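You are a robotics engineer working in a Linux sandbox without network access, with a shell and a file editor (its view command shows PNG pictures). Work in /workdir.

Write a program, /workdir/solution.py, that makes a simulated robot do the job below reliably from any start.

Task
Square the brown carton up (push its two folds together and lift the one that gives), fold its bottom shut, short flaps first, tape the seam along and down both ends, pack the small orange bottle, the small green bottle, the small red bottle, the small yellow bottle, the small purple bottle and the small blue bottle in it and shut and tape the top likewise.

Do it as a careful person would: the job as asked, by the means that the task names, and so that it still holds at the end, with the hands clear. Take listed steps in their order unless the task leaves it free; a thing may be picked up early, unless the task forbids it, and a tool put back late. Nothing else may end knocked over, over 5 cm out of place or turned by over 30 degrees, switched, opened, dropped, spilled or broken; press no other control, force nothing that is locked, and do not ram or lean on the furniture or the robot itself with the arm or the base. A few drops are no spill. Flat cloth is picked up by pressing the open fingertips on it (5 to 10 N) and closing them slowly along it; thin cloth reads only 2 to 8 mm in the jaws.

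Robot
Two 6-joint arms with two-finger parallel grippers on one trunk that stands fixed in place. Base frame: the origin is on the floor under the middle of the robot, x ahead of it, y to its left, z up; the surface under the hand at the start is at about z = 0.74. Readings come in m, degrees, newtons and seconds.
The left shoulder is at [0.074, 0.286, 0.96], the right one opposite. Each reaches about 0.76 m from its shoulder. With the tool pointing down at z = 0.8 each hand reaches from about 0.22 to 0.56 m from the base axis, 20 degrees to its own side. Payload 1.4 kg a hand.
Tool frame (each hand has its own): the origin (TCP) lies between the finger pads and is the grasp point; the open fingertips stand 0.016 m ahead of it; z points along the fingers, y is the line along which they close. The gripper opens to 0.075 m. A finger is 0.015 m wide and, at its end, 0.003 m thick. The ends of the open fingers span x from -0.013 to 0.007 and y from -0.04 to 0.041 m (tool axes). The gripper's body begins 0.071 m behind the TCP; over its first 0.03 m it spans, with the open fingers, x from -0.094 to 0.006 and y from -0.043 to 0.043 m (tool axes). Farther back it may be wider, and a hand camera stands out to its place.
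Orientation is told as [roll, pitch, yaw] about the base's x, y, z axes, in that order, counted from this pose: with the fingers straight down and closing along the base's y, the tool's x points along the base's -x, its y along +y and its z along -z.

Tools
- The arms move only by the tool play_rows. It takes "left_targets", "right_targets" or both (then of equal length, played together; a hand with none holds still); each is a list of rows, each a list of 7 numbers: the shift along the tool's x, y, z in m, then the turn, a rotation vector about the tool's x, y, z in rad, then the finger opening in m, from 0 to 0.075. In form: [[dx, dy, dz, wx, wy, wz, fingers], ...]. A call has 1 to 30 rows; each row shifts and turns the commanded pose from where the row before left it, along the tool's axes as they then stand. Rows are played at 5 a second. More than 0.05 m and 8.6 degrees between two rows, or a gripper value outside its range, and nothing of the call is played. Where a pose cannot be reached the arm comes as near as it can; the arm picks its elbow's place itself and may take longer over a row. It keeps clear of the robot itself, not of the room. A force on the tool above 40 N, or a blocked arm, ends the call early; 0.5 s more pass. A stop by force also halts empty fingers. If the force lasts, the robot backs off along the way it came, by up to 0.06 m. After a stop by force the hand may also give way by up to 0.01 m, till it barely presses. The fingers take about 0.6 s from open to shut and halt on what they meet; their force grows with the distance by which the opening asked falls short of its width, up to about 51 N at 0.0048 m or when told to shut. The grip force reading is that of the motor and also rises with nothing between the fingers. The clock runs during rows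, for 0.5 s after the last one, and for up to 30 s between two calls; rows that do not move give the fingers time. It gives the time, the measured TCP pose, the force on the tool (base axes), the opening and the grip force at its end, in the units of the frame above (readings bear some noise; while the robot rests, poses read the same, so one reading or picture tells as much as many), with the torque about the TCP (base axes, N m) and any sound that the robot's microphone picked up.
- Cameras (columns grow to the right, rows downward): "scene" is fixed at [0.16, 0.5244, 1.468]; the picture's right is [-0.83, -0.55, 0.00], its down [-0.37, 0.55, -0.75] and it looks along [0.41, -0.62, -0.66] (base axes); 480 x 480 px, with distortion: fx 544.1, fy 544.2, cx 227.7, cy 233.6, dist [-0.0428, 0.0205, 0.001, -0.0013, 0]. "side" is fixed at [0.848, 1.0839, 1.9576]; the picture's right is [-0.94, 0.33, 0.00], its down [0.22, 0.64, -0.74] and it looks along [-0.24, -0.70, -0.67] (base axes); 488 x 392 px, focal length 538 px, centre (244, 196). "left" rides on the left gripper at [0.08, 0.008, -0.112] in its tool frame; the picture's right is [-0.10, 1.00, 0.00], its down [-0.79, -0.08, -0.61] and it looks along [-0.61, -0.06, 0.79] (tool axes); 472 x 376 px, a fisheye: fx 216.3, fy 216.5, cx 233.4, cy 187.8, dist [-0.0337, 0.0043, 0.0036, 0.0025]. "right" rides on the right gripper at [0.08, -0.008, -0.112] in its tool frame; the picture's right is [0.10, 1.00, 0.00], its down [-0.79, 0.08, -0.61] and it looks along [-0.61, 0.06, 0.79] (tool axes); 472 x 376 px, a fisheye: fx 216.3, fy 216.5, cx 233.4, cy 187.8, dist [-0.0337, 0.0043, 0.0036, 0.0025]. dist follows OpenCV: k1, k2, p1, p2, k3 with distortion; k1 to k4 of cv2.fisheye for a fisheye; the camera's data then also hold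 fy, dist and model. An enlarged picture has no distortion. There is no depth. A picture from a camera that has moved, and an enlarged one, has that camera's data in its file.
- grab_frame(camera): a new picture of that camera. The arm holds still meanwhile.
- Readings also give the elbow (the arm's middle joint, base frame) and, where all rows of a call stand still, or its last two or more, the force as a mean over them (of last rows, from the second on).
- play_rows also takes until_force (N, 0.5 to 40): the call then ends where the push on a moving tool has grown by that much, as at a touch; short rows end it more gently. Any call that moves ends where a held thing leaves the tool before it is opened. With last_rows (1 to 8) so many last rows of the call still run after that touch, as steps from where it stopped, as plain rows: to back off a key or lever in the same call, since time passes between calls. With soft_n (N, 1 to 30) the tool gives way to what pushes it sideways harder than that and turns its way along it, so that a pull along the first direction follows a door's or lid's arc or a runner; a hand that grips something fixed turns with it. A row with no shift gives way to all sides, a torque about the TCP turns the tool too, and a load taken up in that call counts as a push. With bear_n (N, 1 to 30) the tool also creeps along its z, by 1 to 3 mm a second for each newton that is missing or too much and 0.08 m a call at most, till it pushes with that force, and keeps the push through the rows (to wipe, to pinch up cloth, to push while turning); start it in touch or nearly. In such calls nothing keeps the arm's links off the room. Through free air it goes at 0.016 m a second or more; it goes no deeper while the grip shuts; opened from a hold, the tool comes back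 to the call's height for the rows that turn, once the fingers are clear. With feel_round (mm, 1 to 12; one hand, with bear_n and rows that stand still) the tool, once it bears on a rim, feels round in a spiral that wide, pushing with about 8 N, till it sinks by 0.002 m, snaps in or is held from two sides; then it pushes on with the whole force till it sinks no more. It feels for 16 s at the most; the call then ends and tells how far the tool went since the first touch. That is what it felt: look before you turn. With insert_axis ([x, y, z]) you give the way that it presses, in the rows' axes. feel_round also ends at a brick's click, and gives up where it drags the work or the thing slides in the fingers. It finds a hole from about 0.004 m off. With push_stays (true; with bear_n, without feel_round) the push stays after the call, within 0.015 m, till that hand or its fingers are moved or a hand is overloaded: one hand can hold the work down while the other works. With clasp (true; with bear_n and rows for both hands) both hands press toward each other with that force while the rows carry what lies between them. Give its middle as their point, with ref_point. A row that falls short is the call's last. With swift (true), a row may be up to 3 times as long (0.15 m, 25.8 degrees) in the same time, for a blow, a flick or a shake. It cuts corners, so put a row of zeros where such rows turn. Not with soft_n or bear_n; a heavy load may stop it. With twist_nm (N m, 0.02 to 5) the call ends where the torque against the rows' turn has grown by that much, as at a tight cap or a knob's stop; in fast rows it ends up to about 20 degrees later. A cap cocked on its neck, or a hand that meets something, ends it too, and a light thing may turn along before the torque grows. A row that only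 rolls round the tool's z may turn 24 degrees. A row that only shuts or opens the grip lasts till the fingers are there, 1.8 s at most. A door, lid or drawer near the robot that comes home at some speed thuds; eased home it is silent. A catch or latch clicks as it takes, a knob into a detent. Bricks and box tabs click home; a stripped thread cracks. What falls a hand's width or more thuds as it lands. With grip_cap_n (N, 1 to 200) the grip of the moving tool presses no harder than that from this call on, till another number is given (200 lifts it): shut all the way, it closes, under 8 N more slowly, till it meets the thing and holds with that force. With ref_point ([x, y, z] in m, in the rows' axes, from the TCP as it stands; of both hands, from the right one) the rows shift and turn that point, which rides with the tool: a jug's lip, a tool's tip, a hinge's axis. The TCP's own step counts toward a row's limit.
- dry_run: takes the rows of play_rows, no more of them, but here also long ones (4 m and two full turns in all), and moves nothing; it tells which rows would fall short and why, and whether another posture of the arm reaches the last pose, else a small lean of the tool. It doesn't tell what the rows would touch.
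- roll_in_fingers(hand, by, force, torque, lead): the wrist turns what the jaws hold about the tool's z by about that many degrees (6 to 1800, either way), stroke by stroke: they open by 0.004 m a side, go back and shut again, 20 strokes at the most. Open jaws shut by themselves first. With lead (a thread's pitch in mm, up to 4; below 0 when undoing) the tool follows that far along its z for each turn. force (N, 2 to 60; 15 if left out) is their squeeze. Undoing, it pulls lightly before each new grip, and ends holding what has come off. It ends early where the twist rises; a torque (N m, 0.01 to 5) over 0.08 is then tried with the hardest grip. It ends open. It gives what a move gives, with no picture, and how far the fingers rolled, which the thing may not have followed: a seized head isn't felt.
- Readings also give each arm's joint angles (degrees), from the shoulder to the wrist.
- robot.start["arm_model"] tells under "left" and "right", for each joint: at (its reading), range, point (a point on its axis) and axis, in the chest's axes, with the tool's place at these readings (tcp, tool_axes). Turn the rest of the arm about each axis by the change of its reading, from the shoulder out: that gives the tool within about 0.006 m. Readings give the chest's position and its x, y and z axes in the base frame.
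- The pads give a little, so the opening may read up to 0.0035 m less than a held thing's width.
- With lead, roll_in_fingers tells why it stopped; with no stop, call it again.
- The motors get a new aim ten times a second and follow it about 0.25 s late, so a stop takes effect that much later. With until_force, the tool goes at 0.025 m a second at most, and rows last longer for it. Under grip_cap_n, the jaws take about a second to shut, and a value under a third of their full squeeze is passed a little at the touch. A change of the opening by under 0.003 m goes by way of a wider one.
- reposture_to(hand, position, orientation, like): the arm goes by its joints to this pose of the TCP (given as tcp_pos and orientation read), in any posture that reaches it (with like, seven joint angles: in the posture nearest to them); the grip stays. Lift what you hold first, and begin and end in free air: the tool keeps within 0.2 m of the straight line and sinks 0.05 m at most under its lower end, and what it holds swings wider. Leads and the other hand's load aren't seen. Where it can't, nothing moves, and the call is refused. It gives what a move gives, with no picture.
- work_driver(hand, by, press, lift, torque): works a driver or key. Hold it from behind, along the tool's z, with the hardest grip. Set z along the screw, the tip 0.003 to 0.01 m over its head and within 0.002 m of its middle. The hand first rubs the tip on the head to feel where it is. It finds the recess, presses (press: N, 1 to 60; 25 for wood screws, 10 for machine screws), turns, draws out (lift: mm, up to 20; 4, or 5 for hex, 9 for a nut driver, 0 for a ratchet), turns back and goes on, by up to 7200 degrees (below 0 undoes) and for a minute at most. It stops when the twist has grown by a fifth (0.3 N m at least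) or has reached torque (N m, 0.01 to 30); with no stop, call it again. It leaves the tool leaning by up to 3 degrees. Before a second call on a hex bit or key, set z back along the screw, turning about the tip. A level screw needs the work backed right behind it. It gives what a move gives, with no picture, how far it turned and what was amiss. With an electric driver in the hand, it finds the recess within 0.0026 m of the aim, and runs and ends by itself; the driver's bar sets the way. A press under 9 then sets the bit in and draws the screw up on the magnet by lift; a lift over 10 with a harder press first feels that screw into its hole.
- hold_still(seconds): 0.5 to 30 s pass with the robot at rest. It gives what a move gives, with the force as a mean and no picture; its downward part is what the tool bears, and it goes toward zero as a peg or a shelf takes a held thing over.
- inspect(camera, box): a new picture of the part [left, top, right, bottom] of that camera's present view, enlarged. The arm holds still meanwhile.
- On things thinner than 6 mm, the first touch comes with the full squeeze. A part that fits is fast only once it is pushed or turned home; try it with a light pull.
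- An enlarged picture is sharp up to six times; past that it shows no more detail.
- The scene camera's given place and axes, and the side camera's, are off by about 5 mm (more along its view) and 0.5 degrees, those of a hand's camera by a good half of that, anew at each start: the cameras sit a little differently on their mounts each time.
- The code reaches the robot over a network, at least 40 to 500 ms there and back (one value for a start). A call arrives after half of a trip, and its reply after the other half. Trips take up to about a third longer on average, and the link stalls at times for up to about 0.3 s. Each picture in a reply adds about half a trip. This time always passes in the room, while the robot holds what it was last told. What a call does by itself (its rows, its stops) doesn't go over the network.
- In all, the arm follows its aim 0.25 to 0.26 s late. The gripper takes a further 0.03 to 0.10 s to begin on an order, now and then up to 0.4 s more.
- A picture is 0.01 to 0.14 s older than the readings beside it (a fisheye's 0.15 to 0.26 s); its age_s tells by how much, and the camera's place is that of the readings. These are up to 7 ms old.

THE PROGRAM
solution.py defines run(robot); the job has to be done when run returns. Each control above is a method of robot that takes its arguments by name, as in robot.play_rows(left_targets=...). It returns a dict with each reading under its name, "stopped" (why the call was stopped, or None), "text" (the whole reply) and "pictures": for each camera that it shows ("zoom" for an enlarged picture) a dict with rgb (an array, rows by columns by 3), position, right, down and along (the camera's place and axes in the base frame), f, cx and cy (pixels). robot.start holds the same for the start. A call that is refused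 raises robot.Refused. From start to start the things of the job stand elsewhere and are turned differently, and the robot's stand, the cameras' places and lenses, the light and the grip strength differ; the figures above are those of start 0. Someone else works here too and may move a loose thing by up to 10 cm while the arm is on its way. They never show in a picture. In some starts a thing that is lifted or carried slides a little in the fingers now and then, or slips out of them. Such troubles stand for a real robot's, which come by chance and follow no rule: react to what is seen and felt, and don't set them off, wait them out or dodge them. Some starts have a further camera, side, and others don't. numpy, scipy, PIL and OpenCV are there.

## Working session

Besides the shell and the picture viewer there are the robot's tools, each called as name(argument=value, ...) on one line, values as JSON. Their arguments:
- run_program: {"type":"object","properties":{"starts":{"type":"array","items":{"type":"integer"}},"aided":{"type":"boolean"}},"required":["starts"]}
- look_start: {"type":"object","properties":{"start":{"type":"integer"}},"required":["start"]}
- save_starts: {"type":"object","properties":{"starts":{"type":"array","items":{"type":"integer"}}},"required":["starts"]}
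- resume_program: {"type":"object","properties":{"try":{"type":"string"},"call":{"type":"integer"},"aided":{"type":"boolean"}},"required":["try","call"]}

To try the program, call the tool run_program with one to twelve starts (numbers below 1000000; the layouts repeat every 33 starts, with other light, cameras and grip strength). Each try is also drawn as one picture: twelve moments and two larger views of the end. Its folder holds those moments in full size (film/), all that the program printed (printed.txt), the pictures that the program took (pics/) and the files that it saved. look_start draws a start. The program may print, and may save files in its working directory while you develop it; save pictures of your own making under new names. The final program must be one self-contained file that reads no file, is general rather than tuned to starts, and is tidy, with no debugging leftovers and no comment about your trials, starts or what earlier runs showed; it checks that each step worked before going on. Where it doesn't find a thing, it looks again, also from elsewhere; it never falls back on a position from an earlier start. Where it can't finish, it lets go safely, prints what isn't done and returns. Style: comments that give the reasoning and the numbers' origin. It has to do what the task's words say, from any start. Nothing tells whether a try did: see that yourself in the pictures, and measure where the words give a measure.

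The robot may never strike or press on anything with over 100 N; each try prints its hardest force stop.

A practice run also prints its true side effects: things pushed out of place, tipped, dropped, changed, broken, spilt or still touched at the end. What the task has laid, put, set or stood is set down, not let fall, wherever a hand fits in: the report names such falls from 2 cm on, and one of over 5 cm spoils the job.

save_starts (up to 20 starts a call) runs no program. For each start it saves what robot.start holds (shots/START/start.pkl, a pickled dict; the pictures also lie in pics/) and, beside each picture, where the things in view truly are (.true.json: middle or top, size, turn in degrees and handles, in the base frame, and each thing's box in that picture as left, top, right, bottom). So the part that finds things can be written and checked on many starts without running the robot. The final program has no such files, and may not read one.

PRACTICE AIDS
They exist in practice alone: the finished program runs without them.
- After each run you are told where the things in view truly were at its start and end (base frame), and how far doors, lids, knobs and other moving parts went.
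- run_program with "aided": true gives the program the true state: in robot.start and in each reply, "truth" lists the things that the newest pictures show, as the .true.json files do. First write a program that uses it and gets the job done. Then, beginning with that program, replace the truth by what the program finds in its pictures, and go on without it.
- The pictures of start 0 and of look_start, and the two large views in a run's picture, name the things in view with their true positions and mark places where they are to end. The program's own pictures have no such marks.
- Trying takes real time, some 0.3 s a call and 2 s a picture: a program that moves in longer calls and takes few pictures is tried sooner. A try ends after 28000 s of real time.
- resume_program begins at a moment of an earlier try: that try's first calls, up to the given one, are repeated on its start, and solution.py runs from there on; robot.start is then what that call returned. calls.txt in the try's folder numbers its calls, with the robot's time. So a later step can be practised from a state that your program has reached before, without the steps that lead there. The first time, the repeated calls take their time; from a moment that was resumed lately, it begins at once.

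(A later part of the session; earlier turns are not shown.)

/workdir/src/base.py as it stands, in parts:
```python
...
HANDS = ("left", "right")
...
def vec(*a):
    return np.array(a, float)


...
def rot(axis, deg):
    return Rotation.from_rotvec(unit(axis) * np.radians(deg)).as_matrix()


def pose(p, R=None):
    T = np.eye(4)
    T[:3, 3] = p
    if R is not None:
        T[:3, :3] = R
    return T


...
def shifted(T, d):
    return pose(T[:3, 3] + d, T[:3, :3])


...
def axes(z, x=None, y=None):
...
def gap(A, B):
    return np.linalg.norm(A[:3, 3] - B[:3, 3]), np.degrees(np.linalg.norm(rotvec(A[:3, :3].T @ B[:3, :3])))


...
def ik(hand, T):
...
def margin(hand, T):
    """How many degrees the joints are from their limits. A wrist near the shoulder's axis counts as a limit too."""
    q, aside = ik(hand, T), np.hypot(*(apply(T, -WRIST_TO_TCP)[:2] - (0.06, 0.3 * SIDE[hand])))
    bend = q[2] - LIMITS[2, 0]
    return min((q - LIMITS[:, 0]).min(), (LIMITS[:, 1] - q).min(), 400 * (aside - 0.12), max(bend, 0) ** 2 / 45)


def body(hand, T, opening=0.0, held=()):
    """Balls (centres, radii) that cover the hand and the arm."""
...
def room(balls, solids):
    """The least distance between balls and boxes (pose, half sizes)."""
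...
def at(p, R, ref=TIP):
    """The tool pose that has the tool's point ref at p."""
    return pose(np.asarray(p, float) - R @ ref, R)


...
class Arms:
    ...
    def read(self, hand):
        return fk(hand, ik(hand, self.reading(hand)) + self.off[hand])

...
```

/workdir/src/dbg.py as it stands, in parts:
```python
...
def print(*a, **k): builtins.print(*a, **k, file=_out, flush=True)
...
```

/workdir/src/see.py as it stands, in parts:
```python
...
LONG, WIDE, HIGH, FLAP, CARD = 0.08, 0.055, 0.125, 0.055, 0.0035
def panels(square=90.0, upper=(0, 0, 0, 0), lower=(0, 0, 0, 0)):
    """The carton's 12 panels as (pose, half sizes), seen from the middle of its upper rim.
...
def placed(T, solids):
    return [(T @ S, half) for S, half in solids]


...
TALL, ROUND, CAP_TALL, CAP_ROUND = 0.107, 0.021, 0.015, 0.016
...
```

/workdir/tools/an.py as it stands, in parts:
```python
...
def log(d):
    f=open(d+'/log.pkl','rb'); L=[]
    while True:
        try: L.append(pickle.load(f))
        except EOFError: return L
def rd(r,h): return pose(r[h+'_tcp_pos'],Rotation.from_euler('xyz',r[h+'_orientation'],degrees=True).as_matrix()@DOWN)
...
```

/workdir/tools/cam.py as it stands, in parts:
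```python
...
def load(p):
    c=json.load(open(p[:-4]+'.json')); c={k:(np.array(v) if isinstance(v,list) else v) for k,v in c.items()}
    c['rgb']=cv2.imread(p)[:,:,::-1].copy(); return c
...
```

```bash
cd /workdir/tools; cat an.py | head -40; cat > gaps.py <<'E'
from an import *
import glob,pickle
def recs(p):
    f=open(p,'rb')
    while True:
        try: yield pickle.load(f)
        except Exception: return
out=[]
for p in sorted(glob.glob('/workdir/runs/*/log.pkl')):
    prev=None
    for r in recs(p):
        if r.get('name')=='play_rows' and r.get('arms') and 'cmd' in r['arms']:
            for h in HANDS:
                if h+'_targets' not in r['args']: continue
                try: g=gap(r['arms']['cmd'][h], rd(r['reply'],h))
                except Exception: continue
                st=r['reply']['stopped']
                rows=np.array(r['args'][h+'_targets'])
                if st and 'blocked' in st or g[0]>.06 or g[1]>13: out.append((p.split('/')[3],r.get('n'),h,round(g[0],3),round(g[1]),len(rows),round(np.linalg.norm(rows[:,:3],axis=1).sum(),3),(ik(h,r['arms']['cmd'][h])-ik(h,rd(r['reply'],h))).round(),st and st[:40]))
for o in out:
    if o[-1] or o[3]>.075 or o[4]>15: print(*o)
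E
python3 gaps.py | tail -60
```

```text
import sys,pickle,glob,json,os
sys.path.insert(0,'/workdir/src'); sys.path.insert(0,'/workdir/tools')
from base import *
from cam import load
np.set_printoptions(precision=3,suppress=True,linewidth=200)
def log(d):
    f=open(d+'/log.pkl','rb'); L=[]
    while True:
        try: L.append(pickle.load(f))
        except EOFError: return L
def rd(r,h): return pose(r[h+'_tcp_pos'],Rotation.from_euler('xyz',r[h+'_orientation'],degrees=True).as_matrix()@DOWN)
def jq(r,h): return np.delete(r[h+'_joint angles'],2)
def scatter(sets,out,cols=3,w=480,h=300):
    ims=[]
    for title,series in sets:
        im=np.full((h,w,3),255,np.uint8); xs=np.concatenate([s[0] for s in series]); ys=np.concatenate([s[1] for s in series])
        x0,x1,y0,y1=xs.min(),xs.max(),ys.min(),ys.max()
        f=lambda x,y:(int(10+(x-x0)/(x1-x0+1e-12)*(w-20)),int(h-10-(y-y0)/(y1-y0+1e-12)*(h-35)))
        cv2.line(im,f(x0,0),f(x1,0),(200,200,200)); cv2.line(im,f(0,y0),f(0,y1),(200,200,200))
        for s,c in zip(series,[(0,0,255),(255,0,0),(0,150,0),(0,0,0),(0,150,255),(200,0,200)]*9):
            for x,y in zip(*s): cv2.circle(im,f(x,y),2,c,-1)
        cv2.putText(im,'%s x[%.3g,%.3g] y[%.3g,%.3g]'%(title,x0,x1,y0,y1),(5,15),0,0.5,(0,0,0),1); cv2.rectangle(im,(0,0),(w-1,h-1),0); ims.append(im)
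    while len(ims)%cols: ims.append(ims[0]*0)
    cv2.imwrite(out,np.vstack([np.hstack(ims[i:i+cols]) for i in range(0,len(ims),cols)]))
def things(n):
    T={}
    for f in glob.glob('/workdir/shots/%d/pics/*.true.json'%n):
        for t in json.load(open(f))['things']: T[t['name']]=t
    return T
024_start26 75 right 0.139 62 9 0.026 [ -5. -11.  44. -42.   6.  62.] None
024_start26 76 left 0.102 10 11 0.039 [ 9.  3.  6. -5. -3.  4.] None
024_start26 76 right 0.148 63 11 0.009 [ -5. -11.  44. -41.   6.  62.] None
024_start26 79 left 0.101 10 5 0.021 [ 8.  4.  6. -3. -3.  3.] None
024_start26 79 right 0.168 59 5 0.123 [-11. -29.  55. -42.  -1.  58.] None
024_start26 80 right 0.096 130 17 0.218 [-16.   5. -13.  19.  -9. 114.] None
024_start26 81 right 0.101 134 1 0.009 [-17.   6. -14.  22. -13. 115.] None
024_start26 82 right 0.101 134 1 0.0 [-17.   6. -14.  22. -13. 115.] None
024_start26 83 right 0.101 134 1 0.0 [-17.   6. -15.  22. -13. 115.] None
024_start26 84 left 0.104 11 10 0.029 [ 9.  4.  5. -4. -5.  3.] None
024_start26 84 right 0.117 138 10 0.097 [ -9.  -5.   6.  18.  -7. 120.] None
024_start26 87 right 0.14 138 2 0.03 [-10.  -5.   9.  19.  -3. 118.] None
024_start26 88 left 0.12 13 6 0.118 [  8. -16.   8.  11.  -7.   1.] None
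024_start26 89 right 0.161 139 6 0.06 [ -9.  -4.  16.  11.   1. 119.] None
024_start26 91 left 0.085 3 1 0.02 [  3. -16.  10.   7.   0.   0.] None
024_start26 92 left 0.083 3 1 0.002 [  3. -16.   9.   8.   1.   0.] None
024_start26 93 left 0.083 3 1 0.001 [  3. -16.   9.   7.   1.   0.] None
024_start26 94 right 0.266 138 10 0.072 [ -8. -13.  39.  14.  -8. 112.] None
024_start26 95 left 0.087 7 11 0.074 [  3. -13.  18.   2.   0.   1.] None
024_start26 95 right 0.251 137 11 0.016 [ -9. -13.  35.  16.  -4. 111.] None
024_start26 98 left 0.083 2 11 0.12 [  2. -16.  11.   5.  -0.  -0.] None
024_start26 98 right 0.088 136 11 0.201 [-12.  11. -37.  32.  -9. 125.] None
024_start26 99 left 0.082 4 12 0.363 [ -2. -12.   1.  12.   2.  -5.] None
024_start26 101 left 0.078 3 1 0.0 [ -2. -12.   1.  11.   2.  -4.] None
026_start26 74 right 0.08 14 1 0.011 [ 1.  3.  3.  7. -2.  1.] None
026_start26 75 right 0.08 14 1 0.001 [ 1.  3.  3.  7. -1.  1.] None
028_start26 2 right 0.101 15 8 0.133 [ 1.  8.  4.  3.  4. -1.] None
028_start26 36 left 0.094 20 12 0.12 [  6.   2.  -1.  -2. -16.   6.] None
032_start26 116 right 0.092 17 3 0.045 [ 1.  5.  3.  6. 10. -1.] None
032_start26 121 right 0.086 15 8 0.017 [ 1.  5.  3.  6.  8. -1.] None
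032_start26 122 right 0.087 16 8 0.006 [ 0.  5.  3.  7.  9. -1.] None
032_start26 123 right 0.089 16 8 0.008 [ 0.  5.  3.  6. 10. -1.] None
033_start26 168 right 0.115 19 5 0.069 [-0.  7.  5.  7.  3. -2.] None
033_start26 169 right 0.118 19 3 0.01 [-1.  8.  5.  6.  3. -2.] None
033_start26 172 left 0.261 58 26 0.719 [ 22. -43.  65. -77. -18.  50.] stopped in row 12 (right hand): the arm 
034_start26 157 right 0.078 9 3 0.016 [3. 7. 2. 0. 1. 2.] None
036_start26 166 right 0.107 19 8 0.059 [-0.  7.  4.  8.  2.  0.] None
037_start26 166 right 0.083 14 9 0.033 [-0.  5.  3.  6.  2.  0.] None
037_start26 169 left 0.214 47 30 0.744 [  2.  29. -11.  -9. -13. -41.] None
037_start26 177 left 0.323 68 30 0.627 [ 18. -29.  85. -78. -44.  22.] None
037_start26 178 left 0.241 16 27 0.615 [ 18.  29.  31. -42.   8.  -6.] None
038_start26 177 left 0.081 18 30 0.693 [ 22.   5.  20. -39.  22.  -6.] None
038_start26 192 left 0.07 17 4 0.045 [-2. -1. -4. -9.  1. -4.] None
038_start26 192 right 0.092 17 4 0.014 [0. 5. 3. 8. 1. 0.] None
038_start26 193 left 0.07 16 7 0.03 [-1. -3. -4. -6.  2. -5.] None
038_start26 194 left 0.068 16 7 0.027 [-1. -2. -4. -6.  2. -5.] None
040_start26 230 left 0.046 16 9 0.038 [ 2. -1.  1.  9. -6.  4.] None
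042_start26 260 right 0.092 15 8 0.121 [ 0.  6.  4.  4.  3. -0.] None
042_start26 261 left 0.137 20 30 0.649 [ 17.   0.  30. -38.  -1.   1.] None
042_start26 265 left 0.074 17 4 0.049 [-2. -1. -3. -8.  1. -6.] None
042_start26 265 right 0.103 19 4 0.021 [0. 6. 5. 8. 1. 0.] None
042_start26 266 left 0.091 20 5 0.015 [-2. -3. -4. -9.  2. -6.] stopped in row 5 (left hand): the arm wa
042_start26 266 right 0.109 20 5 0.0 [0. 7. 5. 8. 2. 0.] stopped in row 5 (left hand): the arm wa
043_start0 61 right 0.09 15 5 0.057 [0. 6. 3. 6. 2. 0.] None
043_start0 75 right 0.33 42 30 0.729 [10. 27. 24. -4. 15.  8.] None
043_start7 69 right 0.095 8 29 0.931 [  6.  -4.  27. -31.   6.   2.] stopped in row 14 (right hand): the arm 
044_start0 76 left 0.334 61 30 0.85 [ 48.  23. -17. -53.  17.  12.] None
044_start2 2 left 0.337 55 30 0.953 [-44. -17.  25.  28.  -7.   2.] None
044_start2 97 right 0.076 12 4 0.047 [ 0.  5.  3.  4.  5. -2.] None
044_start2 117 right 0.017 16 30 0.256 [  0.  -7.  13. -17.  -2.  15.] None
```

```bash
cd /workdir/tools
cat > fl.py <<'E'
from an import *
for W in ((.39,.03),(.44,.03),(.475,-.02)):
  for yaw in (25,10):
    print(W,yaw)
    for z in (.82,.86):
      C=pose(vec(*W,z),rot(Z,yaw))
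      for h,s,cam,phi in (('left',1,1,45),('left',1,1,54),('right',-1,1,50),('right',-1,-1,50)):
        print('  ',z,h,cam,phi,[int(margin(h,C@at(vec(0,s*.0585,0),rot(Y,t)@rot(X,-s*phi)@axes(-Z,x=s*cam*Y)))) for t in range(-90,61,15)])
E
python3 fl.py
```

```text
(0.39, 0.03) 25
   0.82 left 1 45 [-42, -19, 8, 16, 21, 28, 36, 46, 37, 28, 19]
   0.82 left 1 54 [-49, -32, -9, 11, 15, 21, 29, 37, 33, 23, 15]
   0.82 right 1 50 [-26, 0, 26, 25, 25, 25, 25, 6, -47, -156, -252]
   0.82 right -1 50 [-9, 17, 29, 31, 34, 36, 32, 10, -15, -59, -122]
   0.86 left 1 45 [-37, -8, 13, 18, 24, 32, 40, 49, 37, 28, 19]
   0.86 left 1 54 [-44, -20, 7, 11, 17, 24, 32, 40, 33, 23, 15]
   0.86 right 1 50 [-20, 8, 26, 25, 25, 25, 25, 0, -60, -163, -250]
   0.86 right -1 50 [-4, 23, 29, 31, 34, 36, 26, 4, -20, -56, -113]
(0.39, 0.03) 10
   0.82 left 1 45 [-50, -30, 0, 15, 23, 35, 47, 42, 35, 19, -5]
   0.82 left 1 54 [-53, -36, -9, 12, 20, 30, 41, 34, 28, 23, 7]
   0.82 right 1 50 [-36, -15, 12, 29, 40, 44, 40, 36, 13, -24, -109]
   0.82 right -1 50 [-23, -3, 18, 20, 19, 18, 18, 19, 20, 0, -24]
   0.86 left 1 45 [-45, -18, 9, 16, 27, 38, 50, 42, 34, 13, -10]
   0.86 left 1 54 [-48, -24, 6, 13, 22, 33, 41, 34, 28, 23, 2]
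   0.86 right 1 50 [-30, -5, 22, 30, 42, 44, 40, 31, 6, -28, -109]
   0.86 right -1 50 [-17, 3, 22, 20, 19, 18, 18, 19, 15, -5, -27]
(0.44, 0.03) 25
   0.82 left 1 45 [-34, -12, 12, 24, 30, 39, 48, 47, 37, 28, 19]
   0.82 left 1 54 [-39, -21, 0, 20, 25, 32, 40, 42, 32, 23, 15]
   0.82 right 1 50 [-15, 11, 23, 22, 21, 21, 19, -42, -167, -285, -386]
   0.82 right -1 50 [0, 26, 28, 30, 33, 36, 17, -22, -106, -183, -249]
   0.86 left 1 45 [-28, -2, 21, 26, 33, 42, 52, 47, 37, 28, 17]
   0.86 left 1 54 [-33, -11, 12, 20, 27, 35, 43, 42, 32, 23, 15]
   0.86 right 1 50 [-10, 18, 23, 22, 21, 21, 12, -59, -180, -291, -384]
   0.86 right -1 50 [5, 26, 28, 30, 33, 36, 11, -27, -107, -180, -241]
(0.44, 0.03) 10
   0.82 left 1 45 [-38, -17, 9, 25, 34, 46, 49, 42, 31, 5, -30]
   0.82 left 1 54 [-39, -21, 2, 23, 31, 42, 40, 34, 28, 19, -10]
   0.82 right 1 50 [-24, -3, 22, 40, 44, 42, 39, 25, -14, -131, -236]
   0.82 right -1 50 [-12, 7, 24, 22, 21, 21, 21, 21, 6, -26, -84]
   0.86 left 1 45 [-33, -7, 19, 26, 37, 50, 49, 42, 24, 0, -34]
   0.86 left 1 54 [-34, -11, 15, 24, 33, 45, 40, 34, 28, 13, -15]
   0.86 right 1 50 [-19, 4, 31, 41, 44, 42, 39, 18, -29, -139, -236]
   0.86 right -1 50 [-7, 13, 24, 22, 21, 21, 21, 21, 0, -31, -77]
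(0.475, -0.02) 25
   0.82 left 1 45 [-18, 1, 23, 39, 45, 52, 62, 50, 39, 28, 18]
   0.82 left 1 54 [-23, -6, 12, 30, 38, 45, 53, 45, 35, 25, 16]
   0.82 right 1 50 [-10, 19, 13, 10, 9, 10, 2, -102, -226, -341, -440]
   0.82 right -1 50 [6, 19, 22, 27, 32, 24, -11, -95, -177, -252, -316]
   0.86 left 1 45 [-13, 9, 33, 40, 47, 56, 62, 50, 39, 28, 18]
   0.86 left 1 54 [-17, 1, 21, 34, 40, 47, 56, 45, 35, 25, 16]
   0.86 right 1 50 [-5, 19, 13, 10, 9, 10, -8, -119, -238, -347, -438]
   0.86 right -1 50 [10, 19, 22, 27, 32, 18, -17, -99, -178, -249, -308]
(0.475, -0.02) 10
   0.82 left 1 45 [-23, -3, 20, 38, 48, 60, 51, 43, 28, -14, -124]
   0.82 left 1 54 [-24, -7, 12, 34, 44, 51, 43, 36, 29, 21, -40]
   0.82 right 1 50 [-21, 1, 29, 33, 34, 34, 34, 8, -81, -199, -302]
   0.82 right -1 50 [-6, 15, 30, 31, 32, 32, 32, 13, -20, -87, -155]
   0.86 left 1 45 [-17, 4, 29, 40, 50, 60, 51, 43, 21, -26, -128]
   0.86 left 1 54 [-19, 0, 22, 37, 46, 51, 43, 36, 29, 15, -43]
   0.86 right 1 50 [-16, 9, 32, 33, 34, 34, 30, 0, -95, -206, -301]
   0.86 right -1 50 [-2, 21, 30, 31, 32, 32, 31, 8, -24, -86, -148]
```

```bash
cd /workdir/tools; cat > pk.py <<'E'
from an import *
exec(open('/workdir/src/see.py').read())
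box=panels(90,(0,0,0,0),(90,)*4)[:]
box=[b for i,b in enumerate(box) if i%3<2]
for W in ((.39,.03),(.44,.03),(.475,-.02)):
  K=pose(vec(*W,.8685),rot(Z,-155)); sol=placed(K,box)
  for lean in (10,20,28):
    hold=at(vec(0,0,TALL-CAP_TALL/2),rot(Y,lean)@axes(-Z,x=X),vec(0,0,.009))
    o=[]
    for slot in ((-.05,-.0275),(-.05,.0275),(0,-.0275),(0,.0275),(.05,-.0275),(.05,.0275)):
      best=(-9,)
      for psi in (-30,-15,0,15,30,60,90):
        for tx in range(-12,13,3):
          for ty in range(-12,13,3):
            if tx*slot[1]<0: continue
            T=K@pose(vec(*slot,-HIGH+CARD),rot(X,tx)@rot(Y,ty)@rot(Z,psi))@hold
            c=room(body('right',T,.036),sol)
            if c-.0003*np.hypot(tx,ty)<best[0]: continue
            m=margin('right',shifted(T,.05*Z)); s=min(c,m/1000)-.0003*np.hypot(tx,ty)
            if s>best[0]: best=(s,psi,tx,ty,round(c*1000),round(m))
      o.append(best[1:])
    print(W,lean,*o)
E
time python3 pk.py
```

```text
(0.39, 0.03) 10 (90, -12, 6, 5, 24) (90, 0, 6, 8, 17) (0, -6, 0, 7, 22) (90, 0, 0, 11, 14) (0, -6, 0, 7, 31) (90, 0, -6, 8, 12)
(0.39, 0.03) 20 (90, -9, 9, 10, 35) (90, 6, 6, 10, 19) (90, -9, 0, 13, 24) (90, 6, 0, 14, 16) (90, -9, -9, 10, 14) (90, 6, -6, 10, 14)
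(0.39, 0.03) 28 (90, -6, 12, 13, 44) (90, 12, 9, 11, 27) (90, -6, 0, 12, 27) (90, 9, 0, 10, 19) (90, -6, -9, 11, 17) (90, 12, -9, 11, 9)
(0.44, 0.03) 10 (90, -12, 9, 4, 15) (90, 0, 9, 7, 9) (-30, -6, 6, 8, 25) (90, 0, 3, 10, 11) (0, -6, 0, 7, 24) (0, 6, 0, 7, 19)
(0.44, 0.03) 20 (90, -9, 9, 10, 22) (90, 6, 9, 9, 10) (90, -9, 3, 12, 20) (90, 6, 3, 12, 13) (0, -6, -3, 6, 36) (0, 6, -3, 6, 31)
(0.44, 0.03) 28 (90, -6, 12, 13, 35) (90, 12, 9, 11, 10) (90, -6, 0, 12, 14) (90, 12, 3, 11, 13) (90, -3, -6, 4, 11) (90, 9, -6, 7, 6)
(0.475, -0.02) 10 (90, -12, 9, 4, 13) (90, 0, 9, 7, 8) (-30, -6, 6, 8, 26) (90, 0, 3, 10, 10) (0, -6, 0, 7, 24) (0, 6, 0, 7, 22)
(0.475, -0.02) 20 (90, -9, 9, 10, 16) (90, 6, 9, 9, 9) (90, -9, 3, 12, 15) (90, 6, 3, 12, 11) (0, -6, -3, 6, 36) (0, 6, -3, 6, 33)
(0.475, -0.02) 28 (90, -6, 12, 13, 28) (90, 12, 12, 10, 22) (90, -6, 3, 12, 16) (90, 12, 3, 11, 11) (90, -3, -6, 4, 5) (-15, 6, -6, 4, 39)
real	0m8.892s
user	0m9.014s
sys	0m0.044s
```

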